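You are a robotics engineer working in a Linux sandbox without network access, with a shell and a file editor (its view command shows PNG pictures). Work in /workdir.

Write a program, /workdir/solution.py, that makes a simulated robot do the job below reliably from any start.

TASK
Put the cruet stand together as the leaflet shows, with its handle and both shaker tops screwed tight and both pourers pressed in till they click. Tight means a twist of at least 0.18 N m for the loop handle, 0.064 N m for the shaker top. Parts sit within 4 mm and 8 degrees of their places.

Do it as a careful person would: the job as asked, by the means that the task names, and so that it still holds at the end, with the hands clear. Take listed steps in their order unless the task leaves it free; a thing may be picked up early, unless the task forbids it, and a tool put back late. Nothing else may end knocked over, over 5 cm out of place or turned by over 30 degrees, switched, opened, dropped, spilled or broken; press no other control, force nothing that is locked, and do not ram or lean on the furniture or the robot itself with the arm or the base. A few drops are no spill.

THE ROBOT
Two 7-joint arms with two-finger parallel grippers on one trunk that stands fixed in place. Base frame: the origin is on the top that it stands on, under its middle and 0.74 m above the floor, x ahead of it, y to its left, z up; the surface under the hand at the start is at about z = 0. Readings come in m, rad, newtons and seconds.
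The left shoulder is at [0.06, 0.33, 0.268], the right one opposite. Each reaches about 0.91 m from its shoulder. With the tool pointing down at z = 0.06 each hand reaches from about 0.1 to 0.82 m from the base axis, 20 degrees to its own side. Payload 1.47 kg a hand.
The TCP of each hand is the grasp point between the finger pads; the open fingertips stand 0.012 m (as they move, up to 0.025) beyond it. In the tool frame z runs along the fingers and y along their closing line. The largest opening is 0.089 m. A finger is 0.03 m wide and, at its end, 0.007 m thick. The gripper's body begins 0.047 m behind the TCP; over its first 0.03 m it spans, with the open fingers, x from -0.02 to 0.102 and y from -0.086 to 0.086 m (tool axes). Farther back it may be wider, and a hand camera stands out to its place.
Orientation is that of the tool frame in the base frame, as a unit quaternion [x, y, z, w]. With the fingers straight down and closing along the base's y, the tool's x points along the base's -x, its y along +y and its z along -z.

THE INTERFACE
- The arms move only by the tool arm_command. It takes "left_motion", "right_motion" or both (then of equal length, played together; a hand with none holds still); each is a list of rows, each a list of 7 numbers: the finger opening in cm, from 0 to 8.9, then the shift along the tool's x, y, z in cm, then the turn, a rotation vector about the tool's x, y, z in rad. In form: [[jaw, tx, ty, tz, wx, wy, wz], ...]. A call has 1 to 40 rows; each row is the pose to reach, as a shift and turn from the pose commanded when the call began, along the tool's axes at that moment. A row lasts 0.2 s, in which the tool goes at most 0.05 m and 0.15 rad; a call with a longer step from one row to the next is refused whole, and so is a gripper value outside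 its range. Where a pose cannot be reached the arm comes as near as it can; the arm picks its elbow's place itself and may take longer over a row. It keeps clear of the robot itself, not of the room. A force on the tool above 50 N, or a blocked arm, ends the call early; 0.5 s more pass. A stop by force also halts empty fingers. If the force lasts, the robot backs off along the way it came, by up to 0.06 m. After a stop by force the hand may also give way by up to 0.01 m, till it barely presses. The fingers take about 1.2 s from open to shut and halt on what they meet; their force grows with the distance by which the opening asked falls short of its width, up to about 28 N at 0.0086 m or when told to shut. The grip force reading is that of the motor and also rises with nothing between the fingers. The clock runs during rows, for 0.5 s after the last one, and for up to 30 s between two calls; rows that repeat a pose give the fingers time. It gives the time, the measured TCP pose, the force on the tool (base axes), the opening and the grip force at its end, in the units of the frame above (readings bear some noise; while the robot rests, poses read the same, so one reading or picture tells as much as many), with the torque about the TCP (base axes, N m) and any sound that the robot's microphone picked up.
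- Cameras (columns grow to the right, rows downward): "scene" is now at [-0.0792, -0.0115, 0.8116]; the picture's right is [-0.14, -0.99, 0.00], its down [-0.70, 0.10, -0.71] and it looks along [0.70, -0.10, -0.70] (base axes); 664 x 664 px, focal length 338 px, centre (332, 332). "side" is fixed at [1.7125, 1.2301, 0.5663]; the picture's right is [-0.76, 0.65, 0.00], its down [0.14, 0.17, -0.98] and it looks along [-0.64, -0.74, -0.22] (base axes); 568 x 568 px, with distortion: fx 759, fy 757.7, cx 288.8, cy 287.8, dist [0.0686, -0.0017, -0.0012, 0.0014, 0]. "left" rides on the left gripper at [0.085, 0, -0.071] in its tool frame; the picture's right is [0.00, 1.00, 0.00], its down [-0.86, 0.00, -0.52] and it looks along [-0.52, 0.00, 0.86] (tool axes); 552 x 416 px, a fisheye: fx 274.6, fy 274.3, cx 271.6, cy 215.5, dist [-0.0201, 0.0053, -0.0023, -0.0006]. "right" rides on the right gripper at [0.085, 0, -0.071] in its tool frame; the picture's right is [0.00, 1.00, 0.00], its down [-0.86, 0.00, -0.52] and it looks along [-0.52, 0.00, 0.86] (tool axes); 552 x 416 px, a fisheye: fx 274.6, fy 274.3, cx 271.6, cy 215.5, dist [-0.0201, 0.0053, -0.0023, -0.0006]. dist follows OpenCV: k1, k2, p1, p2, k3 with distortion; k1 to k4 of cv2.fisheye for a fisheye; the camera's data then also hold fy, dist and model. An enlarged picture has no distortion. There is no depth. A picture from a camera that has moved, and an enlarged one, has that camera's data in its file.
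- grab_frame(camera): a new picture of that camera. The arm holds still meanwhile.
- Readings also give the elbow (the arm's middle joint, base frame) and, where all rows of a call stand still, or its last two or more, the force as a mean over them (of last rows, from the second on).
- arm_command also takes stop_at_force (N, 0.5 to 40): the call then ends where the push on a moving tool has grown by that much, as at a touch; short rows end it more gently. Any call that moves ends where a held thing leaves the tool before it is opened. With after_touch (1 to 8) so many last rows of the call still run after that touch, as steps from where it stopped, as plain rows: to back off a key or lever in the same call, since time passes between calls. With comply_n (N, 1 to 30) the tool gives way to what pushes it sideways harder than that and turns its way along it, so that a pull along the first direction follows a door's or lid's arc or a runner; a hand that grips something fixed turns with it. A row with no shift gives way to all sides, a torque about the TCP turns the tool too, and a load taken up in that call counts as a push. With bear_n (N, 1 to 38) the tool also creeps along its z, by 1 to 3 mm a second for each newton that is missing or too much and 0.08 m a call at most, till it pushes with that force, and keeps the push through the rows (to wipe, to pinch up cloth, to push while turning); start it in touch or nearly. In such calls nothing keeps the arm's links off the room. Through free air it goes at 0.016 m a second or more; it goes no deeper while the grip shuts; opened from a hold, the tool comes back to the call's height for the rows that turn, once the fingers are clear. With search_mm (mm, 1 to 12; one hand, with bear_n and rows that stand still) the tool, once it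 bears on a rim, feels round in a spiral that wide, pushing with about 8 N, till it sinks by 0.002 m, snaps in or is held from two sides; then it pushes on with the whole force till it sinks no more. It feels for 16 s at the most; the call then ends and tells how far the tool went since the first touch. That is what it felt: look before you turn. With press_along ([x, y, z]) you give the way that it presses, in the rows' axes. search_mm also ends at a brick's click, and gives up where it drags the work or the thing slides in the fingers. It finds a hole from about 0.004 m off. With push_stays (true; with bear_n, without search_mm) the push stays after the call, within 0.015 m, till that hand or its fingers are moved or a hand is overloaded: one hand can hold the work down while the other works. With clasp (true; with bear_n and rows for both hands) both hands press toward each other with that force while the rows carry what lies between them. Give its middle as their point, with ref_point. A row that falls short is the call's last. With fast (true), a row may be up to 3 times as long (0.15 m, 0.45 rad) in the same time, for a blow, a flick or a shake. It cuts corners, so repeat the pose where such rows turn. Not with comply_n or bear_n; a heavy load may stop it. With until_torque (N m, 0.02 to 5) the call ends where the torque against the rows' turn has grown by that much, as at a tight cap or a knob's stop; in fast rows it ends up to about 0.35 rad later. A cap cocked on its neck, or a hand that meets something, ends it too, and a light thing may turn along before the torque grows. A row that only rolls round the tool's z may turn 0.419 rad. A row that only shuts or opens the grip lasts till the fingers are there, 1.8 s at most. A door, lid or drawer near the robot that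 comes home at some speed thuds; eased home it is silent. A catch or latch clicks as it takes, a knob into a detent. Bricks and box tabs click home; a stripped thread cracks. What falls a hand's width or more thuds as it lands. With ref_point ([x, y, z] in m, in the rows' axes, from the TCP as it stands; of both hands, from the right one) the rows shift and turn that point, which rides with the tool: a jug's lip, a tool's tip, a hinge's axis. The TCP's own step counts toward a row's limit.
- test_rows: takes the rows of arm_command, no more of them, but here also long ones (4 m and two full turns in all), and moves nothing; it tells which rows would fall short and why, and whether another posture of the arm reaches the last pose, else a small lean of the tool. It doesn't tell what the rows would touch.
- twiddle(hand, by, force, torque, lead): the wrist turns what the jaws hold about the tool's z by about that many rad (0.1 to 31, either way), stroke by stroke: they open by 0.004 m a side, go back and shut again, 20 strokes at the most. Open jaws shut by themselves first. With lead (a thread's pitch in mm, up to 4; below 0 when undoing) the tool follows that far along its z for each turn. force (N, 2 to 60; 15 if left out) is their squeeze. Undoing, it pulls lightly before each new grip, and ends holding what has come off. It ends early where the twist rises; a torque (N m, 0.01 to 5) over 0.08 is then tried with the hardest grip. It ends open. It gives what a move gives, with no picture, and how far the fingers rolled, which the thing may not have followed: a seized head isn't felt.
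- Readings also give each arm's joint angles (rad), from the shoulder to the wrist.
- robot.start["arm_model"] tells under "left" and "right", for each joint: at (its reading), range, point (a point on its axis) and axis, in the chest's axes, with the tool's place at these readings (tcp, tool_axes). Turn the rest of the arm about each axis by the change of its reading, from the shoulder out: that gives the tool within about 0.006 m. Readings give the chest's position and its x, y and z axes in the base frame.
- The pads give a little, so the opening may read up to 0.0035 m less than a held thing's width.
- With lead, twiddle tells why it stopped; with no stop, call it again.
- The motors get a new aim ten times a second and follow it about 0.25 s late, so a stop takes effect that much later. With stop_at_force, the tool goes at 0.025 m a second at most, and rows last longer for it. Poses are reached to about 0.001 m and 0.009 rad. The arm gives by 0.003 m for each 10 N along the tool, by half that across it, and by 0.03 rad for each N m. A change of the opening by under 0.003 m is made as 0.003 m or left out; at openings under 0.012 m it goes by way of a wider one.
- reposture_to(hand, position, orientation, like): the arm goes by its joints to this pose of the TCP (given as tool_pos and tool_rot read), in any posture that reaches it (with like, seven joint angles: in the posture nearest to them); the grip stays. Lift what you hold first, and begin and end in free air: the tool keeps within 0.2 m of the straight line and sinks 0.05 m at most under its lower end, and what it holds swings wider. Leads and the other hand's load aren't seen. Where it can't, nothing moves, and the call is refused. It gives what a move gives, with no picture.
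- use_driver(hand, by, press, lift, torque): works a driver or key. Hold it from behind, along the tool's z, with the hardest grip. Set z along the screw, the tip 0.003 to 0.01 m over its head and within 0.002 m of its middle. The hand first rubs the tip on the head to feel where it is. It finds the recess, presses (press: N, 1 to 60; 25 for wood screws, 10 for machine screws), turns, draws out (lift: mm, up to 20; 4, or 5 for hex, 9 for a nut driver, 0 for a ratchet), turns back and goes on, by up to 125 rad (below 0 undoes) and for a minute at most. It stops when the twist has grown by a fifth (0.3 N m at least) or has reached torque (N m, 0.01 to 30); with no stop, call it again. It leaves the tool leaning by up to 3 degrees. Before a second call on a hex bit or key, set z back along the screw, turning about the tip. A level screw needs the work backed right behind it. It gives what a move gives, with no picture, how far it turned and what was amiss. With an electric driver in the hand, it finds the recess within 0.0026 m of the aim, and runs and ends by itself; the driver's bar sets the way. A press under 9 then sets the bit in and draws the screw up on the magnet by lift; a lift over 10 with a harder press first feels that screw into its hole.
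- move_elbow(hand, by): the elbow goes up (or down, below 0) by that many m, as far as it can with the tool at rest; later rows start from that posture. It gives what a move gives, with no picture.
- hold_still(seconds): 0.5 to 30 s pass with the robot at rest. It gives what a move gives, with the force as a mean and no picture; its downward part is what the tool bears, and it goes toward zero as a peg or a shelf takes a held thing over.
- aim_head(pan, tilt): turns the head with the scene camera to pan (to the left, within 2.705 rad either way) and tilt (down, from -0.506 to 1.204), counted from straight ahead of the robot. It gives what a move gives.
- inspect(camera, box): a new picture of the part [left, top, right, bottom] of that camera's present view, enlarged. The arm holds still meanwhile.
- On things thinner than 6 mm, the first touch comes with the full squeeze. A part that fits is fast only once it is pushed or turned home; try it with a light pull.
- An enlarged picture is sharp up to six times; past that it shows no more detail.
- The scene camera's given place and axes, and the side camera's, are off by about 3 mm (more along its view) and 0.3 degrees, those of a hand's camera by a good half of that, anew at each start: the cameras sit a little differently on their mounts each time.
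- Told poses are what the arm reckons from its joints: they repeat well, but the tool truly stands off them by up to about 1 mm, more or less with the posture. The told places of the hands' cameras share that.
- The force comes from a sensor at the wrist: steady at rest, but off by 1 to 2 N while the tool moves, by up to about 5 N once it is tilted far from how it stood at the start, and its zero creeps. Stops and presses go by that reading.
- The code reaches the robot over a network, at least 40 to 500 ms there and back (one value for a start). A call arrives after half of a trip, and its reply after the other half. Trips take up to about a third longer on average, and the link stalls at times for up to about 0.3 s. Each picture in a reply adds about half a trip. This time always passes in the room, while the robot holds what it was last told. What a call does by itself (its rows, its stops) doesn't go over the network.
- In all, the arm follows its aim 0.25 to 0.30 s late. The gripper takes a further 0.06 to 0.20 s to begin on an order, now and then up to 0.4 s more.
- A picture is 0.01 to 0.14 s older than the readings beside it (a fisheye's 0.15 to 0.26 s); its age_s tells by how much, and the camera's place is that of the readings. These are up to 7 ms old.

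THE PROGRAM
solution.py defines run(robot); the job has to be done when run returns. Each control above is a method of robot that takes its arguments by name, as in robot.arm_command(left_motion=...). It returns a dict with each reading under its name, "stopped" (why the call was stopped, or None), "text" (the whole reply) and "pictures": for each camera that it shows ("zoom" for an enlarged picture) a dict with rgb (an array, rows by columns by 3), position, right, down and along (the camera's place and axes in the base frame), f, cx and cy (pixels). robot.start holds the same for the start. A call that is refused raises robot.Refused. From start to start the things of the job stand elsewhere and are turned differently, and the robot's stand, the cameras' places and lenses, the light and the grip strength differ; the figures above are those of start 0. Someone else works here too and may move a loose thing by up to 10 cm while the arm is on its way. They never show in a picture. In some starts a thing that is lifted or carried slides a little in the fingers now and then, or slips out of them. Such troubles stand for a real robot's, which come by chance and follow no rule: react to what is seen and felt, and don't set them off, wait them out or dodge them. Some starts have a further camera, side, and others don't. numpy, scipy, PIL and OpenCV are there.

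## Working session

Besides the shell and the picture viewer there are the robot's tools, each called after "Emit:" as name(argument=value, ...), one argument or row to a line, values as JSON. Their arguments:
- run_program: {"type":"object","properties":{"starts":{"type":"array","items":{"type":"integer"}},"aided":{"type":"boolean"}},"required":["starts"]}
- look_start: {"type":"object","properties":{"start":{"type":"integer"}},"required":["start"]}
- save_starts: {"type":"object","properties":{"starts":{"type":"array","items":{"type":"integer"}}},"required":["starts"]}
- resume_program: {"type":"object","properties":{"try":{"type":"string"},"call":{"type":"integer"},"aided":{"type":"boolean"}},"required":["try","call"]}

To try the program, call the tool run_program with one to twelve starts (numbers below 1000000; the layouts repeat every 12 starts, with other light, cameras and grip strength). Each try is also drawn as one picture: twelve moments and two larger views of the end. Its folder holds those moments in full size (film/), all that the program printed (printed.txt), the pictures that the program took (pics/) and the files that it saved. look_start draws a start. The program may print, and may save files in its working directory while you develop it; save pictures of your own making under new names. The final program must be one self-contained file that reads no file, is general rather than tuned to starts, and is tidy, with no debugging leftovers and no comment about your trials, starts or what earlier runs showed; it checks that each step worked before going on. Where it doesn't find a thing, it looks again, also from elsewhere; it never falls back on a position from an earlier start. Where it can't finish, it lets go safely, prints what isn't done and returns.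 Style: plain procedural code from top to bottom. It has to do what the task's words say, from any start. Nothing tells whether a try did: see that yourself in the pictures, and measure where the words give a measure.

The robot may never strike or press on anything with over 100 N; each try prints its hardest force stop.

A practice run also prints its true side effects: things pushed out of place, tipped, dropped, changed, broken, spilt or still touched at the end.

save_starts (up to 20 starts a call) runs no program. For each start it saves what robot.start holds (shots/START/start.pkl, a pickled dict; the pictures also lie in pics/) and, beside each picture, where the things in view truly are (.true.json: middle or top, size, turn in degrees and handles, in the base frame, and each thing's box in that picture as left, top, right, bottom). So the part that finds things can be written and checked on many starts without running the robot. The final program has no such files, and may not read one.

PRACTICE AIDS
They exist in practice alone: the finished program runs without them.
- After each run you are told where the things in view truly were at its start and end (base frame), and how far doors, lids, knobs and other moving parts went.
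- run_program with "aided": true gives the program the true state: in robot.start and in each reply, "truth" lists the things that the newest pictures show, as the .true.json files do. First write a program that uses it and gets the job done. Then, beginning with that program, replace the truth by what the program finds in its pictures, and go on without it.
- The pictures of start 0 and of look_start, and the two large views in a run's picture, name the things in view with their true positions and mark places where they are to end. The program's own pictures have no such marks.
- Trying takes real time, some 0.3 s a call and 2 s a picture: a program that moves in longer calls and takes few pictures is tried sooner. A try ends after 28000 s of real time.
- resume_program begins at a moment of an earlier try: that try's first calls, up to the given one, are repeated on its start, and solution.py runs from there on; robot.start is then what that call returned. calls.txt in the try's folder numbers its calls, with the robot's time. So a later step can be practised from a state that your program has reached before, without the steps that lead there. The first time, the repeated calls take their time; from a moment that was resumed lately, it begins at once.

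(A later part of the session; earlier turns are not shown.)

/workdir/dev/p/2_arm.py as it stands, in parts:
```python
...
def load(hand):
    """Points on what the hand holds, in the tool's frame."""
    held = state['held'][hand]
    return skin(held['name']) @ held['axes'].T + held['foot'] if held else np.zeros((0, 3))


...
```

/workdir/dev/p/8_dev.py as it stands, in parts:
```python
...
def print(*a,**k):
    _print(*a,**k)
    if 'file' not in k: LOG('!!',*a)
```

```bash
cd /workdir; cat dev/p/8_dev.py dev/p/9_resume.py dev/replay.py dev/dv.py dev/brief.sh dev/mkresume.py; cat /tmp/t.py; nproc; free -g
```

```text
# ---- development logger
import sys, re, pickle, time, traceback
NAMES={'cruet stand dish':'dish','ring carrier':'carrier','oil cruet':'oil','vinegar cruet':'vinegar','salt shaker':'salt','pepper shaker':'pepper','toothpick holder':'holder','loop handle':'handle','pourer':'pourer','shaker top':'top'}
DEV=dict(n=0,calls=0,truth=[],pic=None,views=[])
def LOG(*a):
    with open('log.txt','a') as f: print(*a,file=f)
def R1(p): return np.round(np.array(p,float),1).tolist()
def true_poses(truth):
    out=[]
    for t in truth:
        n=NAMES.get(t['name'])
        if not n: continue
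        c=np.array(t['centre'])*1000; L=t['size'][2]*1000
        p=np.array([*(c-turn(t['yaw'],t['tilt'])@[0,0,L/2]),t['yaw'],t['tilt']])
        if t['tilt']<10: p=np.array([c[0],c[1],t['foot_top_z'][0]*1000,t['yaw'],t['tilt']])
        if n=='handle' and t['tilt']<10: p[3]+=90
        if n=='carrier': p[:3]+=turn(t['yaw'],0)@[0,8.55,0]
        out.append((n,p,c))
    return out
def versus(name,pose,truth):
    k=name.split()[0]; lying=pose[4]>45; half={'pourer':27,'top':9,'salt':30.5,'pepper':30.5,'holder':34,'handle':48,'oil':55,'vinegar':55}.get(k,0)
    c=pose[:3]+turn(pose[3],pose[4])[:,2]*half*lying
    cand=[((c-(cc if lying else p[:3])),p) for n,p,cc in true_poses(truth) if n==k]
    if not cand: return ''
    d,p=min(cand,key=lambda a:np.linalg.norm(a[0])); return f'ERR {R1(d)} true yaw {p[3]:.0f} tilt {p[4]:.0f}'
def pack(pic): return {k:(cv2.imencode('.png',v)[1] if k=='rgb' else v) for k,v in pic.items()}
def stash(tag,**more):
    DEV['n']+=1
    pickle.dump(dict(things={k:v.copy() for k,v in things.items()},fitted=list(fitted),state={k:v for k,v in state.items() if k not in('robot','reply')},
        reply={k:v for k,v in state['reply'].items() if k!='pictures'},calls=DEV['calls'],**more),open(f'{tag}{DEV["n"]:03d}.pkl','wb'))
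    return DEV['n']
_call=call
def call(control,**args):
    r=_call(control,**args); DEV['calls']+=1
    if control=='inspect':
        DEV['truth']=r.get('truth',[]); DEV['pic']=r['pictures']['zoom']; DEV['views']=DEV['views'][-23:]+[dict(pic=DEV['pic'],truth=DEV['truth'],hand=args['camera'])]
    if control in('arm_command','reposture_to'):
        h=args.get('hand') or ('left' if 'left_motion' in args else 'right')
        extra=[l for l in r['text'].split('\n') if not re.match(r'(time|left|right|chest|head|truth)',l)]
        extra=[re.sub(r'; the commanded pose.*','',e).replace('the force on the tool changed by as much as was asked','TOUCH').replace('the torque grew by the amount asked','TORQUE') for e in extra]
        f=sys._getframe(1); names=[]
        while f and len(names)<3:
            if f.f_code.co_name not in('send','move','glide'): names.append(f.f_code.co_name)
            f=f.f_back
        p=actual(h); p[3]=wrap(p[3])
        LOG(f"#{DEV['calls']} {r['time']:.0f} {'<'.join(names[:2])} {h[0]} {R1(p)} F{r[h+'_ft_force']} T{r[h+'_ft_torque'][2]} w{r[h+'_gripper_width']*1000:.1f}",np.round(r[h+'_joint angles'],2).tolist(),*[e[:400] for e in extra])
    return r
_locate=locate
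def locate(view,name,pose,cover):
    pose,rate=_locate(view,name,pose,cover)
    n=stash('k',pic=pack(DEV['pic']),name=name,truth=DEV['truth'],eye=view['eye'],axes=view['axes'],found=(pose,rate),cover=cover.astype(np.float16))
    LOG(f'   LOOK k{n:03d} {name} {R1(pose)} rate {rate:.2f} moved {np.linalg.norm(pose[:2]-things[name][:2]):.1f}',versus(name,pose,DEV['truth']))
    return pose,rate
_check_hold=check_hold
def check_hold(hand):
    held=state['held'][hand]; before=held['foot'].copy(); _check_hold(hand); view=DEV['view']; pose,rate=DEV['climb']; name=held['name']; tcp,tool=measured(hand)
    n=stash('k',pic=pack(DEV['pic']),name=name,truth=DEV['truth'],eye=view['eye'],axes=view['axes'],found=(pose,rate),cover=fingers(hand).astype(np.float16))
    LOG(f'   INHAND k{n:03d} {name} shift',R1((pose[:3]-tcp-tool@before)@turn(actual(hand)[3],0)),f'rate {rate:.2f}',versus(name,pose,DEV['truth']))
_climb=climb
def climb(*a,**k):
    DEV['climb']=_climb(*a,**k); return DEV['climb']
_photo=photo
def photo(hand,place,size):
    view=_photo(hand,place,size); DEV['views'][-1].update(eye=view['eye'],axes=view['axes']); DEV['view']=view; return view
_identify=identify
def identify(views):
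    t=time.process_time(); n=stash('s',views=[dict(v,pic=pack(v['pic'])) for v in DEV['views']]); missing=_identify(views)
    truth=[t_ for v in DEV['views'] for t_ in v['truth']]
    LOG(f'   SURVEY s{n:03d} missing {missing} {time.process_time()-t:.0f} s')
    for k,p in things.items(): LOG('      ',k,R1(p),versus(k,p,truth))
    return missing
_search=search
def search(views,name):
    pose,rate=_search(views,name); LOG(f'      search {name} {rate:.2f}'); return pose,rate
_best=best
def best(hand,poses,opening,points):
    p,g=_best(hand,poses,opening,points)
    if sys._getframe(1).f_code.co_name=='grasp': LOG('   GRASP',hand,R1(p),'gap',round(g,1),'opening',opening)
    return p,g
_lower=lower
def lower(hand,goal,clear,force=5):
    s=_lower(hand,goal,clear,force); LOG('   LOWER short',round(s,1),'aside',R1((actual(hand)-goal)[:3]@turn(goal[3],0))[:2]); return s
_feel=feel_for_seat
def feel_for_seat(hand,goal,sunk,force):
    c=DEV['calls']; _feel(hand,goal,sunk,force)
    if DEV['calls']>c: LOG('   FEEL calls',DEV['calls']-c,R1((actual(hand)-goal)[:3]@turn(goal[3],0)))
_attempt=attempt
def attempt(step,*args):
    n=stash('a'); LOG(f'== STEP {step.__name__} {args} a{n:03d} after call {DEV["calls"]}'); ok=_attempt(step,*args)
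    if step.__name__=='calibrate': LOG('   CAL',R1(state['lens'][args[0]]['eye']))
    return ok
_print=print
def print(*a,**k):
    _print(*a,**k)
    if 'file' not in k: LOG('!!',*a)


import base64,zlib
SAVED=pickle.loads(zlib.decompress(base64.b64decode(b'eJzNnHt8E1Xax1OgLTelCrIusJoFXBGxplcKws4oYNACQrmsgtCENiUpoYltCrRcGhRFNErVeFnkxUFAFhVRYLmJzIDiBV3fgrKLKBIWWGRRqeuF1UV5Z+bMOSfPMzll9a+Xjx/T/nJy5jfP8z3POXMynWibx68pdZj/5sX7xDIi/kDVtJq48XNm0OetCPoi8VjXqtoZ4brs0rJQtS97Rm0wEvBWV3vr4rGOpdW+slBVTaS6tiwSfyweSzdbxmOZVeWkyWPxYse98SFpU+OL4iXxPsVpxen3xv2ZsfTySF3YZ3ykVUVRfPH95N3WsbRB8VGjRt16Xv9n/q/YEYlPXTykj+kwMV02X53jNYf1L8/897VKf4/rzfWz0A/tzIn7M/ztjMP7OyQfvDPtLmMB6e7F+ay7XLO3cjlFd7kX6u5SqzvNxz6eZvwvWgG7a1MeqPG30Jm8bOKG/JIG+Y6Vv6+OzxnHvL3s6ezq1d2jgc4yy/Q4B3zVLfQXaVdet2Vsg/zQwdz7Jsyk/V0up+yvdSgQbKGvmxpGe5f0WCCvLa89OCe3hPU12fXw4kOFPuRtZqDKN83bkrcnH+4Xq5/SIL9+T8drl+d6WH+DPp1wWe+0KSgPYV843OKp5s+e+OjEEXPlz/d9mN5h4x2su193Lhheu3ooykONNxhpobOsRGOX5z5tkPvN6lG8/K5BrLNu4eGnX9o+GZ5r25pQ2XRf5MLQtZ1LXFwestxkMVcpO7wgdndH/7sOM/zeqvKg7+eCFy2Ru3QuvGTv0pvgCadHQuEWz/ZfzfcFnv+sQd65Ty8O2wZrGZtqdi+5eoTsv0hqvP3ABNneW0unqqzIePjjxXNlZfL8W7dsvUMr/mrrC2cLRsh7avrOLohUIlD8oWB5i6D8FAgu6ZeYK/9j35qFJ8fewnJbtLi2VderR6LchkO11b7qFs/29fvOdLpn1Dx54qC/zpf/WC0Hbzkaq/lNNvHVNkhetfEy6LClE/727RW7ShY1yLf/dfCN//PcNHnTqvCb2y6+nnQUszp0TjA7rI1lVAQiEV95fHK8j/86/xR/jf8m/y1+nz/oz/ff4Iul10S8EZ9Z1dNnhMp9QfPHNkFfRcT8qZU31UDIJFaKeg8rv31P9++kyWseeWLvxx+pym3Hb9lfcFrNWPD4kAeDaXJwdv3qfkM+VEs7nhj6avtvpHZvnP4h/dXWGslFMDAjEKlJ0X2r4sz79APcPyTceP81jwwNtdWsV/nIZbvOT8h1aFffs/L4gTqHjN8/sXFQpy/ff169vmpl2o5h7Wzv+473+zyw6Ae1dE7FLdFDbW3vW9UkFKhKaSyzuPV95pn/qf/iGz0nskbJOyKPXd5meUSeVqH/2xmWRfrQMUZshshnfpq9fuIrc2RDrtgblTteecnYnvvGyQ2r7u/4Qm49SV7RAllyrB25rPcsefbX4xZ9snC6vPSP+r9LokJ97Y7fHN10qF7+vovj2K/jPvn99/R/XerJCbXxzva1fDq4LpB/zWrBv4v2Hao6I3XPu/L8+XNvSfSdG3/Yteb1xAapvq52xytbDqpvX7VhZW7wCzU4Zf3FXZ9MSBfnPTNizrpT0pYOB9asO7Vf7dx1+4QHXj2p1h09cuJ42jFp8lOX37H7Xx9IH131w7Fdaccl96Kzg2Z//5m07dE2XU8VDpSmfJYYqhWPV9tkdqpbWyFLw8oGnf3x/BmJzESRsnCKs2lNoLz83YWl/zx5uF5uKMhs+49Gn2xOtVvDVigioVCqaaw1DcXwx89s7//T+TNq8R3Hbt08opu0aN2sP2eNGC9NciytvvS33aSzXXttP69b6fDmv1Zl+GS17uF7gjePGK8G2l07/0yZrLabblpVyfBLrw5M85tDyd8oHkf5/s+eSUz9StpZ6dt9/bdH1AdmXlYyv+Rj9Zv+K7LS3Glywf6Suht2v6MeH3XK8+OVZ6Uu0puf/HkoGUf+J/+/DSD/8pZQe2fmzme6nRkpD30wePI/KyIaHSEi/bHYsnsHf3GZduWz+37zRvlczSQ+EJX3D3x+qfN5Wb7k1Jb1rf9cTwqzc4Hc3bD272p58NWvheauCxC9991CfepfH1yxLDpT7t73ze+fHlemmbgUzSdnsvoXDBrpQK+Z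CzeO/lztXXvzV0eaDrNB80L/jOkPPvSe+uK26zZ0ueJj9dpry8p2/+pzadneXUuzJx1Xf6pYtWndJyelnbcOHn9qyjvSZ2/3XtX9mZNSj80PPPhI4QlpR9fLvxjdWlOXfZf17nfeE2rHK29f/+z7J6XUPvggNs/kRfGAoRHoYUUg31jqfhwhEdjY0ljp8W3NPGOs3Lnhzi+vWTuWOaG/W+//Vw5ra41pp8q8wvA/bMw9rX11qRYl1HbHZ7/7eJ8+cWbtUjIv6fwP9dnSTwatLyvRRInjtr/Z85f50Uy35Gk76ehn006rrwa8u6vuTag0gfHvMkqf0of8o+82DFfnjVSlHt7bev9zgkTblZLPkWqUVhF3y3ddY1C5NJZR5quKVKdy3Yq4zjLx/T4sk0NVWlWpJlAv+lBWrFUg6TrI3yXVVVBWn1bEvJJGXs2I+rcbsTwmDmG9sqf695+Pk4dkZ5ZUfvuNNG3Tk/FepWP+ixDGD9244mjhRGn5/QfkDVNPq8+s7Nr+VCyhbp6+a45RqD9bNGfp/jGl0vKGmdcVtWslnVv71f6RU0dLxmA9qbebMWHeS5unkhD6m1kA/V/9vMj5/526/XlRSHTIwqEaH4FMvMYyp+cJDWT6/p2HFKMnpsmJLU//7YEzk+Wnx15d+dCUbcT+9guswz3ziGeHdTUp15LfoxXkd0e2tVZr7Q3MEDljKevykvuo7qzD31aGB/f1aJfpv9bHp5FotJCwr3sPn9JfOyKdazr6p71vn1bjW689t/oPJdLChxqWvK3/3jV/zvBB2hG1376Bhdl9Jqh/eDc3a86EO6Wruq5I9NyRp24fpLxxzprW9C5TnDN1eM2dS3Z/q5/z6TFbr7j3/DxN///pMUNrL+gwf8l01/JTX0rKl/mPdvpclj5c99TaQw80SbWhl996pMPNUvPLp36vT7zqjn+a76sbOwWv/kh/vy5I3rc+bznUo1npnUWiWdzTv724p556vy9YTqRR/u2jjMWxNxA0F8exjPJQ7VR90Tc5ri+NhedmpuusdV2ViFh57SmTY3pj6cGQQZf/hlhGpLa6Su/aTaucPshrq6Yn/Z5eFgxFUlzuj1zYyorJTZ5BVmOntTJ0mNeISvi1bjLQPQLdOS+1HhXoCaRH65Nf7XpCoMtzUuuKQCfnJT96bS+oewS6Njd1P+R87e3Z+fZF/gXt5fkC/wLd0ZBa9yA9Qf3Xpdad9al10h/3mcDx7wt1Fn+kKwLdiv9Vw1xQ9wh0Fn/UjxV/W/sojXMe8i9oz+KP/Qt0Fn+kk/jb46YJ8pIVTa3LAj2MdBJ3/bh1qXWSd+6H6k6UR6pbeWfxoXqC8pAHdfIa7XJxPtQVgU7y7lnwTSHyL9BJ3u39kLzb25O8e748NAD5F7QneU/hX6A7aH5RHKy82+KmIU6ozvKOdFmgk7zb86ggHhTqsy617kE8KJAT5l8BnPDzVQAnPJ4K4ITHXwGc6H4GQl0R6Na8c3jlYORfoLP6gPqx5iNb+yitAzLyL2jP6gP2L9AJJ/Y4EE7scSOccN4UwIldlykPKC8WJ7Y8KogfqjchfhzWnjDmh+qszvSFOqszeVB3Ih6obvEzadcgqCdo/ZGhTvjxVGxGuiLQyWti2TU3If8CnfBj74fwY29v1ZkPlg1B/gXtCT8p/At0B60nSLfmd8Yn80/rzECoszqDdMKPPS9hxBXzibiiehPiivlfYB3X4sdD+5mdWneguuQBvPHjegBvfBx5IG+MKw/gTZu09Uaos3ltCNTZvDYU+Rfo1nkXLxiG/At0Nq+hfghv9vZROn/djPwL2rN5DfsX6Fa9Yjx7AG+cZw/gjXPrAbzZdYs3W17CiEMP5I1x6IG82XggvNn5cSEONQGHGuCQ1zcNcsj8aIDDKPOvAQ75+NUAh5w3DXIo33Mz1C0Od/vcyL9Atzj8/uBw5F+gWxza+rE4tLUnHEavH3Er8i9ob3Fo9y/QHXR+RHEgHHLONcAh51kDHNrjTDjkdUCDHDI+NcChx5bfJsSnBjlkfGqAQ84nOy/EpxV3G59Ux3xSnfDJ1wlUZ9d9A6Fu1Uk2TqlO+OTxpDrhk+eL6mxddyvyL9Ct6741rhHIv0Bn6zrUj3XdZ2sfpeu3kci/oD1b12H/Ap3wyfln/gmfjH/mn7S3xc3ik4135gdxS/Uw4pb5RNxSvQlxy/xTDvOgzuok5grxGRXwGRXwGRXwGRXwGRXwGRXwGRXwGQV8aiyPUcCndsVlo5B/wuH4+29D/gU64dPej8WnrT15TeyZNxr5F7QnfNr7VwS6g64PRyL/ZD3J+I8CPhVbfAif2szvcDwRt1HAJ+c2Cvjk3EYhn4zbKOCTr+uigE9eV6OAz6T9NEtvRNwmBNwmBNwmBNwmBNwmBNwm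BNwmBNwmBNwmBNwmALf6cUcj/6R+poXHIP+C9tb1sq19lF7XlCD/gvbsegf1rwh0wi0fFwnILRsXCcCtzs8IqBNuE71HFSM/iOcE5JbxnADccp4TgFu+rktAblm9TUBu+T4krquIN8wtiaOdW6pjbqmOuaU65pbqmFuqY26pjrmlOuaW+UfcMv+IQ+afrEsHTy1B/gU64VY72H0s8k+4rTmA9ISgvbVetfVPuHU430Q+Cbfawo7YP1kPfLAana+1HliWOxLqhFtHhVqM/JD9H7beoDrh1h5/he4XoXw1oesy5p/yhngg3Nr5wdxSHXOrCLhVBNwqgNukfS3ALb/OUgC3Sft4gFt+PasAbvn1hQK45XFWALd8PlUAt7xeKYBbXicVwC3nUIHcrn9rHPJPuG2XNR75J+1zy1E/1jph0tYxyD/RGZ8K4JbXTwVwy+unArjV69stULfq7ZZpw5EfwpstzoRbfh2nAG55vVUAt/b84nqrAG7t/GBuFQG3JC52bqmO96mojvepqI73qahuff/C9/EsnXCbtH9o6db3PyxuVLe+B2DXHcy/qfP1HvOP1rHMP1onMP9kfcvqJPOPuGX+yXqgagLSCbfRJ58vQf5JvdV+Go38k/yw+sn8Iz6Zf1KH2fzO/JP1A5vfqW5x2y4Lx5Nwy/d1LZ1wa8+Lguoq1fH6lvlH61uq4/UtOy+0vqU65tYD+LTreN/eA/jkdd4D+WTzggfwmbS/B/hM2lcEfPJ5ygP45NcdHsAnXyd4AJ98neABfPL52gP41OM2Fvmn+/ZIt74fPNc8Bvk3OdTzgo5r7V+xedwD+OR10gP45Bx6IJ98/xnwmbRfDfjk9dAD+OT1xAP4tOcR7w94AJ9J+66ATzs/eH9AE3CoCTjUBBxqAg41AYeagENNwKEm4FADHPL5UQMc8vlUAxzy9aEGOHScvasE+Td1Z9ExpBMOnd7+Y5B/kzdnl1/dhvyTOsnWjRrgkM/LGuCQ1z0NcJi0Lwo4TNoXhXWS74sCDnl90wCH9vza9lEhh3wfFdZJvo8q4NBaT9s4pDrmkOr4e0yqEw75+pPqUbT+pDr+XonqhENeB6huXR+x+Yv5J+tGNt8x/4hP5h/xyfyT+ZqtD5l/dF3P/KN9Kuaf7Iuy9TDzT+ohWz8z/2g/n/lH3zcx/+h7T6pnId6YH8QP1fH34Mwnur+C6k0CHX+vRHX8vZIs4I3q+L4LquP7LqjuRPdXUB1/by4D3vj4lSFvjEMZ8MY5lAFvnEMZ8MY5lAFvSde5gDe+rpMBb3ydKQPe+LpUBrzxdawMeOPrXhnwxtfJMuCNr99kwBufN2XImy3+MuJKhrzZ8ovvz5Exb5gfxFUY1yuka6iOhQE/fFyEIT9sHIUBP5yrMOCHcxWG/DCuwoAfzlUY8MPXRWHAD19HhQE/fN0VBvzwdWAY8MPXjWHAD5/fw4Afvh4IA374+iEM+OHrjTDkh61PwoAfPt+FAT/2fOH7+hRB3hWQ96T7eWDe+f0/cJ7i18Uw7/w6GuSd86CAvHMeFJB3vq5QQN6T9gdg3WDrFgXkna9zFJB3vi5SQN553VBA3nndUEDeed1QQN6T9iUEdUOBeef3iQnqhgLybs8LrhvMJ+KhCY93pLPx3gvq+H7OJpB3zkMTyDtf5zSBvPN5uQnknc/jTSDvfN5vAnnn64QmkHe+rmgCeefrkCZB3ptA3u394PVJE8i73SdenzSBvNvjgNcnTTDvtjiz8d4X+UR5d1h/yY/v06Y6vk+b6gmUd6pb45rvP1g62+ccDHXbfXSWju9rorqG7jNh/tH378w/yjvzL2iP6znzL9Ad6Pt35h/VeeYf1Xmq2+6jo35Qnac6zi/zifLrAnm06/h+exfIIz+uC+aR+XSBPPLzcoE88ji4QB553Fwgjzy/LpBHPr5cII/29vi+IBfIo113oP0TF8gjX4e4QB75OHWBPPJx6gJ55OPUJcijS5BHjyCPHkEePSCPSfstII+8DntAHpP2f0Aek/aRYB75vhzMI79vEOQx6T5DmEdbe9t9hjCPNt2B97tAHpP2u+B45PcNwjzy+z9hHvn9gSCPSfcHCvLYKMhjI8gj76cR5pEdtxHkkftsBHnk59UI8sjHaSPIo1130uv3m5B/us85BPkXtMf3JzeCPNp1BxpfjSCP9vNi3x8NgHoWGneNII98vDSCPCbtK+LxhXT8d0kayEvSvhPMC9/XAnlJ2ocEebHrbD0zGOpRel0jI/+C9vjvDjSQF7vuQHHWYF74vhysk7Y4ZKFxpIG8JO2/CfLSLMhLM8gL76cZ5oUdtxnkhftsBnnh82AzyItdd9L6Vgh1a7ywuDWDvNjb478bagZ5sesOFOdmkBf7+bLryr5Qz0LxbwZ5Sbpf9G5L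n5NaV1D8qe6gPPeFukegawKdXb+7oB6l38vkQT0haI//Lo/5F+iOhtQ6Wyeg82VxRvHJQvEcTY87J7XO4oZ0j0DXBDr73qoX1K11MjsvqicE7fHfkzL/At3RkFr3ID0KfNr1qEBPcJ08kKumyhsO+8rji2OZobCvKlA1LV7cM9am2leT6vk/9M+hzT/J/+M7KnndRl8lwZ96W5+a08X8m3WJvK5SHdY/+ofb6dW+cLCOPGmuJhIyfY2KtYn4Zkfitw9r7XBEAjN8A50DcoqyXe2NJxWVGg91KQ2HagY6J7myC1w5Bf2c17myc3IHFPZz6q9FRQWTkxpWhyJmw6JC0q7AlWs0c7lyzBerqfFfqLpMP9Akoy/zLfR+JFR9V63P7Mtl9mT0YL5YbaZVB4znkpXOCpRH/AOND+fl58G3rGPoRyB6pfHsIae3alrQR04nv9A8icL+pskCV1E/Z052blGheaS83Dzz18JccuD+9ER9wamhWebnc/PzjQ/muooGGK/5hQMmtzcfSgOjlt/fRbrM7z+gwGiYl+/qD1rSsA0YkByunDzrF9o2KW40LEUkHUktkiJndZBrxZY0SRW4HPQei5zLegOFTj9kbg45dF4+iY8BRq5+RHLI/AIjdjmuPNKmKJ8enQfPlWOlNC/Xin9hrpVcp3m4Gqc3GAzNcnqdxt/7O71TQ7URZ8Tvcxohu7rGWe8MVeg95WXnmBbysvNyCie3L/Pr48qphz4QCYSqiFeLICusuYX9B9B2xtOb9DaTciwASaT6WfHNwQJVJ09u7/d5y51hb1U/ZyQQjAxkn8jV0xXXR5Q+juJuOfayOfxiF4GxZDwxzC0lOt6yfUqB5Fa1J1596q2/3+2W3na+8fTqY+N8yc11NEjz0y91qT/qfsmtJrKmjtz/1fNuabTxuvYce+wB/RzFxPycus0sHEtZq6TmF8PRZrZnzdSFxuG6zGE/+GKX2kde3C2tWLKnzYKQA71LHLgl6/CxS2xDkJzWYf0U/nNyhls6sSCj9+Hru+txuXFx/+I3/+SWvnkssqNy/g9u9cMX2+b87lSdrugvsz/8ya1uJI+g9MWShiTp739vKJ/Y48W2bmnva4MKL8lPd0uftrnc6Eg/XTg2SftPr7htZulBPayfvmxG3y0deD+zNLTfCduzNJzZOfPtTQNu59GXtJV/az84vIop7IMgDzyup6yE0Mz4Yp3Q4CVHYv3GrUTwxHVOMZSNTNQ+/NsnSl7Db1upoB+PXWof0wSVd08GHxzy+AK3euDY2LPvf/Qrt/o6ibNbTqPQrdE96cbc0lerzUZu9SBJky/WIWmIk1NYuP62ixaOTNMz2HxwaFPntW7p6LltvZ5dNtsXy/55A93sT27Xs+mE58bFbq39omtb6cNHDzUc72azKAt1t8K/n+4x5Dq3tO+qm9s/N8Kl88LHvdHWdNmMBgYPNEicrR1829bOp7uDVQKCIH2tY77mzHJfLD1SXasnUH/XfEJglVevHbGssupaX8RZE/FWlTvNp5eyRyCR8mGMidkH3OqmH7/ePGzFu27pORoU8swjs9Ubh6/v9szOWUk/bKatWtd5Z8XdmsdJqGhjOix2xNpXhEIGieHSemSYfrRWt1n5TJr+oY7V+nLGSR+HWrlC18zDHqHFaqNuba92j1taZRWRypW0zS5jvHdT3JJKh9Qr/mp9EC7zVa7W2zBnlc/pvxU7KtfQD8626oK0wSgdwQeT/LQLBYJOM3BJZo5alUXdQIf4elIkksysptWH/bCjz7e7l9x5jWVGvl27gJnXNlx38YQ2v04yc5H1KFabIZY67Z5Lq558aPQvMjTK8bMNdTAevuqs8Xung2Qlxpy+94qtJW51+VbzJ7f0rBVYbkeh1Y79wCwTOxOiF7DzilG6f/wmOT7k0bJ2Q59YrKrG/Dj3i0d+kaFhP99Qll5wIv5woGy603qYKfd0+BEDzj1uda1VvlMQvYzOU+wHSLTs8/xsojsEQ6Gw03qMbAqE2OhXbQit7WqM11vdUiMN0VarVFsDrFQQIsuFW9pjjN1LQ0l2MshTVJOHup4qffzqjXU6+3z7OjtckpOn6PmxH14gswd1MiwZ5onciYc6t9Bs0cknetfff9xLr/ZG0zGf/yIn7p/vpD0BWJ+uwi1C/DKZ0FuE+FG9Htx25IYLjaoXKWB2YFK7sY/xX+DmTkHJacHNRWQWo08154beM3LVc58OsLW6ofNBkqFDxjv625IxPWRNHeWWmowS2Oc7Fp7UhviMRdtzQ53MdQdxZTxiPHme0MvB15tvdqtHjJMun6ivX2xD3OrQLX1oPAX2vb+w1Rm1NDZ1xrgl2j6p7JjrJoEnWv3fNJ+bV+GWojam7Z4Y9y1SxD3R9txTZqU+bwUD5ckV0Cg0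e3fpGTOSMfIDt/oXsnZPsrKOzDn6UoEsut3S4+QELmBFpct29T1jBZpxla/WVxtLL9MXhjXxkR1b1Wb/H+bbV0c=')))
def begin(robot):
    things.clear(); things.update(SAVED['things']); fitted[:]=SAVED['fitted']; state.update(SAVED['state']); state.update(robot=robot,reply=SAVED['reply']); DEV['calls']=SAVED['calls']
    patch_state()
def patch_state(): pass
while not (STEPS[0][1].__name__=='fit_pourer' and tuple(STEPS[0][2:])==('pourer 1',)): del STEPS[0]
"""kinematic replay of the travels of a logged run: usage replay.py RUN [v]"""
import sys,re
exec(open('/workdir/dev/dv.py').read())
run='runs/'+sys.argv[1]; verbose=len(sys.argv)>2
ks=sorted(glob.glob(run+'/[ak]*.pkl'),key=lambda f:int(f[-7:-4]))
K=[(pickle.load(open(f,'rb'))['calls'],f) for f in ks]
k=restore(ks[0]); J={h:reading(h,'joint angles') for h in HANDS}; P={h:state['pose'][h].copy() for h in HANDS}
leaf=pickle.load(open(ks[2],'rb'))['things']['leaflet']
def true_room(hand, joints):
    _, _, points, axes = forward(hand, joints)
    upper = axes[:, 2] * np.sign(((points[:, 3] - points[:, 1]) * axes[:, 2]).sum(1, keepdims=True))
    facing = heading(np.degrees(joints[:, 0]) * (-1 if hand == 'left' else 1))
    inward = np.cross(facing, [0, 0, 1 if hand == 'left' else -1])
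    balls = [points[:, 1] + a * upper + b * inward for a, b in ((0,78),(35,78),(70,78),(105,78),(125,40),(125,0),(170,0),(220,0))]
    return cKDTree(placed(skin('leaflet'), leaf)).query(np.array(balls))[0].min(0) - 58
S=dict(gap=99,rep=0,short=0,j5=9)
def reading(hand,what): return J[hand].copy()
def width(hand): return 30
def glide(hand,goal,*a,**k):
    c=np.vstack([P[hand],goal])
    for a,b in zip(c,c[1:]):
        n=int(max(np.linalg.norm(b[:3]-a[:3])/15,np.abs(b[3:]-a[3:]).max()/4))+2
        for p in np.linspace(a,b,n)[1:]:
            j,s=follow(hand,J[hand][None],p[None],3); J[hand]=j[0]; S['gap']=min(S['gap'],true_room(hand,j)[0]); S['short']=max(S['short'],s[0]); S['j5']=min(S['j5'],j[0,5])
    P[hand]=state['pose'][hand]=c[-1]
def call(control,hand,like,**k):
    S['gap']=min(S['gap'],true_room(hand,np.linspace(J[hand],like,8)).min()); J[hand]=np.array(like); S['rep']+=1+1000*bool(state['held'][hand]); return dict(stopped=None)
L=[m for m in (re.match(r'#(\d+) \d+ (\S+) ([lr]) (\[.*?\]) F.*? w[\d.]+ ?(\[.*?\])?',l) for l in open(run+'/log.txt')) if m]
bad=[];err=[]
for i,m in enumerate(L):
    n=int(m[1]); hand='left' if m[3]=='l' else 'right'; tag=m[2]
    if tag.startswith(('straighten','set_elbow')): continue
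    if tag.startswith('travel') and i+1<len(L) and L[i+1][2]==tag and int(L[i+1][1])==n+1 and L[i+1][3]==m[3]: continue
    restore([f for c,f in K if c<=n][-1]); things['leaflet']=leaf; state['pose']=dict(P); state['failed']=[]
    loaded=tag.split('<')[-1] in('deliver','put_down','place_dish')
    state['held']={h:None for h in HANDS}
    if loaded: state['held'][hand]=dict(name='top 1',foot=np.array([0,0,30.]),axes=np.eye(3))
    goal=np.array(eval(m[4])); S.update(gap=99,short=0,j5=9)
    if tag.startswith('travel'):
        goal=within_wrist(hand,goal)
        try: travel(hand,goal)
        except RuntimeError as e: bad.append(f'{n}:NOWAY'); glide(hand,goal)
        if m[5]: err.append(J[hand]-eval(m[5]))
    else:
        goal[3]=P[hand][3]+wrap(goal[3]-P[hand][3]+(1 if 'fit_handle' not in tag else 0)*0) if abs(wrap(goal[3]-P[hand][3]))<170 else within_wrist(hand,goal)[3]; glide(hand,goal)
    if S['gap']<1 or S['short']>3: bad.append(f"{n}{m[3]}:{tag[:14]}:{S['gap']:.0f}"+(f"/short{S['short']:.0f}" if S['short']>3 else ''))
    if verbose and m[5]: print(n,tag,m[3],goal.round(),J[hand].round(1),m[5],round(S['gap']))
print(run,'repostures',S['rep'],'j0 err rms/max',np.std(np.array(err)[:,0]).round(2),np.abs(np.array(err)[:,0]).max().round(2),len(bad),' '.join(bad[:40]))
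import os
os.environ.setdefault('PARTS','1_head 2_arm 3_move 4_see 5_find 6_task')
exec(open('/workdir/dev/vis.py').read())
src=open('/workdir/dev/p/8_dev.py').read()
exec(src[src.index('def R1'):src.index('def pack')])
def unpack(pic):
    pic=dict(pic); pic['rgb']=cv2.imdecode(pic['rgb'],1); return pic
def restore(path):
    k=pickle.load(open(glob.glob(path)[0],'rb')); things.clear(); things.update(k['things']); fitted[:]=k['fitted']; state.clear(); state.update(k['state']); state['reply']=k['reply']; return k
def sviews(k):
    V=[prepare(unpack(v['pic'])) for v in k['views']]
    for v,s in zip(V,k['views']):
        v.update({a:s[a] for a in('eye','axes') if a in s})
    return V,[t for v in k['views'] for t in v['truth']]
def kview(k):
    v=prepare(unpack(k['pic'])); v.update({a:k[a] for a in('eye','axes') if a in k}); return v
def bestviews(V,p,n=2):
    ok=[v for v in V if all(20<a<v['rgb'].shape[0]-20 for a in project(v,np.array(p[:3],float)))]
    return sorted(ok,key=lambda v:np.linalg.norm(v['eye']-p[:3]))[:n]
def show(run,ns,size=330,cols=3,margin=1.9):
    ims=[]
    for n in ns:
        k=restore(f'/workdir/runs/{run}/k{n:03d}.pkl'); v=kview(k); p,r=k['found']
        m=in_sight(v,edges(k['name']),p,k['cover'].astype(float))
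        ims.append(label(draw(v,[(m,p)],size,margin=margin,gain=1.1),f"k{n} {k['name']} {r:.2f}"))
    sheet(ims,cols)
#!/bin/bash
# usage: brief.sh RUN [pattern]
grep -v '^#' /workdir/runs/$1/log.txt | grep -v '^       [a-z]' | sed -e 's/\.0\b//g' -e 's/, /,/g' -e 's/ true yaw/ y/' -e 's/ tilt 0$//' -e 's/^ *//' -e 's/ opening [0-9]*//' | cut -c1-150
"""usage: mkresume.py RUN aNNN [experiment.py]  -> dev/p/9_resume.py; prints the call number"""
import sys,pickle,base64,zlib,re
run,tag=sys.argv[1:3]
raw=open(f'/workdir/runs/{run}/{tag}.pkl','rb').read(); k=pickle.loads(raw)
line=[l for l in open(f'/workdir/runs/{run}/log.txt') if l.startswith('== STEP') and f' {tag} ' in l][0]
step,args=re.match(r'== STEP (\w+) (\(.*\)) a',line).groups()
out=f'''

import base64,zlib
SAVED=pickle.loads(zlib.decompress(base64.b64decode({base64.b64encode(zlib.compress(raw))!r})))
def begin(robot):
    things.clear(); things.update(SAVED['things']); fitted[:]=SAVED['fitted']; state.update(SAVED['state']); state.update(robot=robot,reply=SAVED['reply']); DEV['calls']=SAVED['calls']
    patch_state()
def patch_state(): pass
while not (STEPS[0][1].__name__=={step!r} and tuple(STEPS[0][2:])=={args}): del STEPS[0]
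'''
if len(sys.argv)>3: out+=open(sys.argv[3]).read()
open('/workdir/dev/p/9_resume.py','w').write(out); print('call',k['calls'],step,args)
exec(open('/workdir/dev/dv.py').read())
ims=[]
for f in ('runs/037_start35/s105.pkl','runs/034_start11/s084.pkl'):
    k=restore(f); V,T=sviews(k); name='pourer 2'; pose=things[name]; print(f,pose,things['tray 1'],things['tray 2'],len(state['cloth']))
    print([ (n,R1(p),R1(c)) for n,p,c in true_poses(T) if n=='pourer'][:3])
    hand='left'; state['failed']=[]
    def options(pose, places, depth):
        return within_wrist(hand, [[*(placed(np.array([0, 0, along]), pose) + [0, 0, 24.3 - depth]), pose[3] + flip, 0] for along in places for flip in (0, 180)])
    for size,opening,places,depth in LIFTS['pourer']:
        P=options(pose,places,depth); print(size,opening,places,depth,merit(hand,P,opening,obstacles(name)).round(1),'tray only',room(P,opening,np.vstack([placed(skin(n),things[n]) for n in ('tray 1','tray 2')])).round(1),'cloth',room(P,opening,state['cloth']).round(1))
    tray=max((things['tray 1'],things['tray 2']),key=lambda p:p[1])
    for v in bestviews(V,pose,2):
        o=outline(v,edges(name),pose[None]); c=(o[0].mean(),o[1].mean(),90)
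        ims.append(draw(v,[(edges(name),pose),(edges('tray'),tray)],500,crop=c,gain=1))
sheet(ims,2)
2
               total        used        free      shared  buff/cache   available
Mem:               3           0           3           0           0           3
Swap:              0           0           0
```

```bash
cd /workdir; grep -n '!!' runs/037_start31/log.txt | head -20; n=$(grep -n '!!' runs/037_start31/log.txt | head -1 | cut -d: -f1); sed -n "$((n-32)),$((n+6))p" runs/037_start31/log.txt | cut -c1-260
```

```text
399:!! Mishap: the left hand has no way to where it should go.
401:!! Mishap: the left hand has no way to where it should go.
403:!! Mishap: the left hand has no way to where it should go.
404:!! Mishap: the left hand has no way to where it should go.
405:!! Mishap: the left hand has no way to where it should go.
406:!! Mishap: the left hand has no way to where it should go.
410:!! Not done: screwing on top 2; setting in the oil; setting in the vinegar; pressing in pourer 1; pressing in pourer 2.
   LOOK k060 dish [501.4, 49.3, 0.0, -170.9, 0.0] rate 0.63 moved 0.5 ERR [0.4, 0.3, 0.0] true yaw 99 tilt 0
#329 651 grasp<turn_stand l [501.0, 49.7, 185.1, -170.6, 0.0] F[0.3, 0.2, 0.2] T0.0 w40.0 [0.69, 0.22, -0.13, 1.9, 0.03, 1.03, 0.71]
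#330 653 grasp<turn_stand l [501.7, 49.0, 149.9, -170.6, 0.0] F[0.2, 0.2, 0.1] T0.0 w40.0 [0.68, 0.26, -0.12, 1.95, 0.04, 0.94, 0.7]
#331 655 set_jaws<grasp l [501.7, 48.9, 150.0, -170.2, 0.1] F[0.4, -0.5, 0.1] T0.17 w8.1 [0.68, 0.26, -0.12, 1.95, 0.04, 0.94, 0.71]
#332 657 turn_stand<present l [501.7, 49.0, 159.3, -170.6, 0.1] F[0.7, 0.0, -9.2] T0.01 w8.1 [0.68, 0.25, -0.12, 1.94, 0.04, 0.96, 0.7]
#333 659 turn_stand<present l [501.9, 49.3, 159.0, 169.6, -0.2] F[0.3, -0.2, -9.8] T0.0 w8.1 [0.64, 0.25, -0.08, 1.93, 0.02, 0.97, 0.37]
#334 661 turn_stand<present l [501.4, 48.7, 150.3, 169.7, -0.3] F[-3.6, 1.7, -2.4] T0.06 w8.1 [0.7, 0.26, -0.14, 1.94, 0.04, 0.95, 0.36]
#335 663 set_jaws<release l [501.2, 49.0, 150.1, 169.7, -0.3] F[0.0, 0.3, 0.2] T0.0 w39.6 [0.69, 0.26, -0.13, 1.94, 0.04, 0.94, 0.36]
#336 665 release<turn_stand l [501.7, 49.0, 210.4, 169.7, -0.3] F[0.3, -0.1, 0.0] T-0.01 w39.6 [0.69, 0.2, -0.13, 1.85, 0.03, 1.1, 0.37]
   LOOK k061 dish [500.3, 49.4, 0.0, -191.1, 0.0] rate 0.63 moved 1.1 ERR [0.3, 0.4, 0.0] true yaw 79 tilt 0
   GRASP left [534.8, 416.5, 33.7, 240.0, 30.0] gap 36.1 opening 44
#338 670 travel<grasp l [533.7, 415.9, 92.6, -119.9, 29.8] F[0.0, -0.1, 1.3] T0.02 w43.7 [0.26, 0.16, -0.35, 2.38, -0.91, 0.47, 1.77]
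#339 672 travel<grasp l [534.7, 416.2, 93.3, -119.9, 29.8] F[0.0, 0.3, 1.2] T0.0 w43.7 [0.26, 0.16, -0.35, 2.38, -0.91, 0.48, 1.76]
   LOOK k062 top 2 [535.2, 417.2, 4.0, 0.0, 0.0] rate 0.62 moved 0.9 ERR [0.2, 0.2, 0.0] true yaw -179 tilt 0
   LOOK k063 top 2 [536.2, 417.8, 22.0, 0.0, 180.0] rate 0.44 moved 2.0 ERR [1.2, 0.8, 0.0] true yaw -179 tilt 0
#341 673 grasp<insert l [535.8, 417.3, 89.4, -119.9, 29.8] F[0.1, 0.3, 1.0] T0.02 w43.7 [0.26, 0.17, -0.35, 2.37, -0.92, 0.46, 1.77]
   LOOK k064 top 2 [535.2, 417.2, 4.0, 0.0, 0.0] rate 0.61 moved 0.0 ERR [0.2, 0.2, 0.0] true yaw -179 tilt 0
   LOOK k065 top 2 [536.0, 417.8, 22.0, 0.0, 180.0] rate 0.45 moved 0.9 ERR [1.0, 0.8, 0.0] true yaw -179 tilt 0
#343 675 grasp<insert l [535.6, 417.2, 68.3, -119.9, 29.8] F[-0.2, 0.2, 1.3] T0.0 w43.7 [0.26, 0.23, -0.36, 2.37, -0.97, 0.42, 1.84]
#344 677 grasp<insert l [535.5, 417.6, 33.5, -119.9, 29.8] F[-0.3, 0.3, 1.4] T-0.01 w43.7 [0.32, 0.35, -0.44, 2.35, -1.03, 0.32, 1.94]
#345 679 set_jaws<grasp l [535.5, 417.7, 33.5, -119.9, 29.8] F[-0.2, 0.4, 1.7] T-0.01 w31.1 [0.32, 0.35, -0.44, 2.35, -1.03, 0.32, 1.94]
#346 684 travel<deliver l [441.9, 113.9, 119.9, 120.0, 30.0] F[1.3, -0.3, -0.6] T-0.07 w31.1 [-0.04, 0.21, 0.25, 2.22, -2.35, -0.48, 1.62]
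   INHAND k066 top 2 shift [-0.0, 0.1, 0.2] rate 0.68 ERR [-0.2, -0.7, 0.6] true yaw 61 tilt 0
   LOOK k067 pepper [460.7, 82.8, 6.0, -20.7, 0.0] rate 0.72 moved 1.8 ERR [0.7, -0.2, 0.0] true yaw -93 tilt 0
#349 688 travel<deliver l [461.3, 83.0, 111.8, 120.0, 30.2] F[1.3, -0.3, -0.4] T-0.06 w31.1 [0.09, 0.3, 0.19, 2.1, -2.4, -0.46, 1.73]
#350 689 lower<lower l [461.3, 83.0, 112.0, 120.0, 30.2] F[1.0, -0.4, -0.6] T-0.04 w31.1 [0.09, 0.3, 0.19, 2.1, -2.4, -0.46, 1.74]
#351 693 lower<lower l [460.8, 82.8, 91.5, 120.0, 29.9] F[1.2, -0.5, 0.1] T-0.06 w31.1 [0.05, 0.35, 0.22, 2.12, -2.36, -0.42, 1.66] stopped in row 16 (left hand): TOUCH
   LOWER short 0.2 aside [0.4, 0.0]
#352 694 set_jaws<release l [460.8, 82.8, 91.4, 120.0, 29.8] F[1.5, -0.6, -0.3] T-0.07 w44.4 [0.06, 0.35, 0.22, 2.12, -2.36, -0.42, 1.66]
#353 696 release<deliver l [460.6, 82.3, 151.7, 120.0, 29.6] F[1.4, -0.5, -0.4] T-0.06 w44.4 [0.22, 0.24, 0.08, 2.04, -2.51, -0.57, 1.9]
   LOOK k068 top 2 [462.0, 79.8, 62.0, 119.9, 0.0] rate 0.68 moved 3.2 ERR [2.0, -3.2, 0.0] true yaw 61 tilt 0
   GRASP left [500.3, 49.4, 150.0, 169.3, 0.0] gap 40.0 opening 40
!! Mishap: the left hand has no way to where it should go.
#355 701 let_go<attempt l [460.4, 82.0, 211.8, 120.0, 29.6] F[1.4, -0.6, -0.7] T-0.06 w40.3 [0.29, 0.16, 0.03, 1.93, -2.63, -0.71, 2.08]
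!! Mishap: the left hand has no way to where it should go.
#356 705 let_go<attempt l [460.7, 82.4, 271.9, 120.0, 29.6] F[1.4, -0.6, -0.4] T-0.06 w40.3 [0.33, 0.12, 0.01, 1.79, -2.71, -0.86, 2.21]
!! Mishap: the left hand has no way to where it should go.
!! Mishap: the left hand has no way to where it should go.
!! Mishap: the left hand has no way to where it should go.
```

```bash
cd /workdir; grep -n '!!' runs/037_start35/log.txt | head -20; n=$(grep -n '!!' runs/037_start35/log.txt | head -1 | cut -d: -f1); sed -n "$((n-12)),$((n+4))p" runs/037_start35/log.txt | cut -c1-260; grep -c leant runs/037_*/log.txt; grep -h FEEL runs/037_*/log.txt | head -20; python3 - <<'E'
import pickle
k=pickle.load(open('/workdir/runs/037_start31/a001.pkl','rb'))
print(k['state']['model']['left']['limits'], k['state']['model']['right']['limits'])
E
```

```text
294:!! Mishap: the fingers did not get hold of the top 1.
329:!! Mishap: the left hand has no way to where it should go.
692:!! Mishap: there is no room to take the pourer 2.
722:!! Mishap: there is no room to take the pourer 2.
757:!! Mishap: the pourer 2 is not where it should be.
792:!! Mishap: there is no room to take the pourer 2.
863:!! Mishap: the pourer 2 is not where it should be.
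962:!! Mishap: the pourer 2 is nowhere to be seen.
966:!! Not done: pressing in pourer 2.
   LOOK k046 salt [541.4, 43.8, 6.0, -159.7, 0.0] rate 0.68 moved 0.2 ERR [-0.6, -0.2, 0.0] true yaw 120 tilt 0
== STEP fit_top ('top 1',) a047 after call 251
   GRASP left [401.2, 365.0, 33.7, 120.0, 30.0] gap 12.1 opening 44
#252 466 travel<grasp l [400.6, 365.2, 93.7, 120.1, 29.9] F[-0.2, -0.4, -0.2] T0.04 w43.5 [0.13, -0.22, -0.46, 2.75, 0.76, 0.62, -2.0]
   LOOK k048 top 1 [399.8, 364.8, 4.0, 0.0, 0.0] rate 0.66 moved 1.5 ERR [-1.2, -0.2, 0.0] true yaw -43 tilt 0
   LOOK k049 top 1 [400.0, 364.0, 22.0, 0.0, 180.0] rate 0.41 moved 1.6 ERR [-1.0, -1.0, 0.0] true yaw -43 tilt 0
#254 467 grasp<insert l [399.9, 364.8, 89.2, 120.1, 29.9] F[0.0, -0.4, -0.2] T0.02 w43.5 [0.14, -0.21, -0.46, 2.76, 0.78, 0.61, -2.02]
   LOOK k050 top 1 [399.8, 364.5, 4.0, 0.0, 0.0] rate 0.68 moved 0.2 ERR [-1.2, -0.5, 0.0] true yaw -43 tilt 0
   LOOK k051 top 1 [400.4, 364.4, 22.0, 0.0, 180.0] rate 0.40 moved 0.7 ERR [-0.6, -0.6, 0.0] true yaw -43 tilt 0
#256 468 grasp<insert l [399.8, 364.8, 69.0, 120.1, 29.9] F[-0.1, -0.5, -0.1] T0.04 w43.5 [0.18, -0.13, -0.48, 2.75, 0.9, 0.58, -2.14]
#257 470 grasp<insert l [400.6, 364.3, 33.8, 120.1, 29.9] F[-0.1, -0.3, -0.2] T0.03 w43.5 [0.2, 0.03, -0.48, 2.71, 1.14, 0.58, -2.36]
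#258 472 set_jaws<grasp l [400.4, 364.3, 33.8, 120.1, 29.9] F[0.1, -0.1, 0.0] T0.01 w0.0 [0.2, 0.03, -0.48, 2.71, 1.14, 0.58, -2.36]
!! Mishap: the fingers did not get hold of the top 1.
#259 474 set_jaws<let_go l [400.4, 364.3, 33.7, 120.1, 29.9] F[-0.1, -0.1, 0.0] T0.02 w43.5 [0.2, 0.03, -0.48, 2.71, 1.14, 0.58, -2.36]
#260 478 let_go<attempt l [400.7, 364.3, 94.1, 120.0, 29.9] F[-0.2, -0.3, -0.3] T0.03 w43.5 [0.19, -0.23, -0.52, 2.76, 0.74, 0.61, -1.98]
#261 479 set_elbow<travel l [400.2, 364.9, 259.7, 120.0, 29.8] F[-0.2, -0.2, -0.2] T0.02 w43.5 [0.01, -0.59, -0.36, 2.55, 0.36, 1.06, -1.51]
#262 481 set_elbow<travel l [400.2, 363.9, 259.4, 120.1, 29.9] F[-0.2, -0.6, -0.1] T0.04 w43.5 [0.53, -0.82, -0.79, 2.57, -0.08, 1.0, -1.14]
runs/037_start25/log.txt:4
runs/037_start27/log.txt:0
runs/037_start28/log.txt:0
runs/037_start30/log.txt:0
runs/037_start31/log.txt:0
runs/037_start32/log.txt:0
runs/037_start34/log.txt:0
runs/037_start35/log.txt:0
   FEEL calls 7 [0.1, 0.2, 0.6]
   FEEL calls 10 [1.7, -0.7, -0.5]
   FEEL calls 4 [-0.2, -0.3, -0.2]
   FEEL calls 8 [-0.5, -0.7, 2.7]
   FEEL calls 2 [-0.6, -0.0, -0.2]
[[-3.05433 -2.02458 -3.05433 -0.05236 -3.05433 -1.65806 -3.05433]
 [ 3.05433  2.05949  3.05433  3.15905  3.05433  3.10669  3.05433]] [[-3.05433 -2.02458 -3.05433 -0.05236 -3.05433 -1.65806 -3.05433]
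 [ 3.05433  2.05949  3.05433  3.15905  3.05433  3.10669  3.05433]]
```

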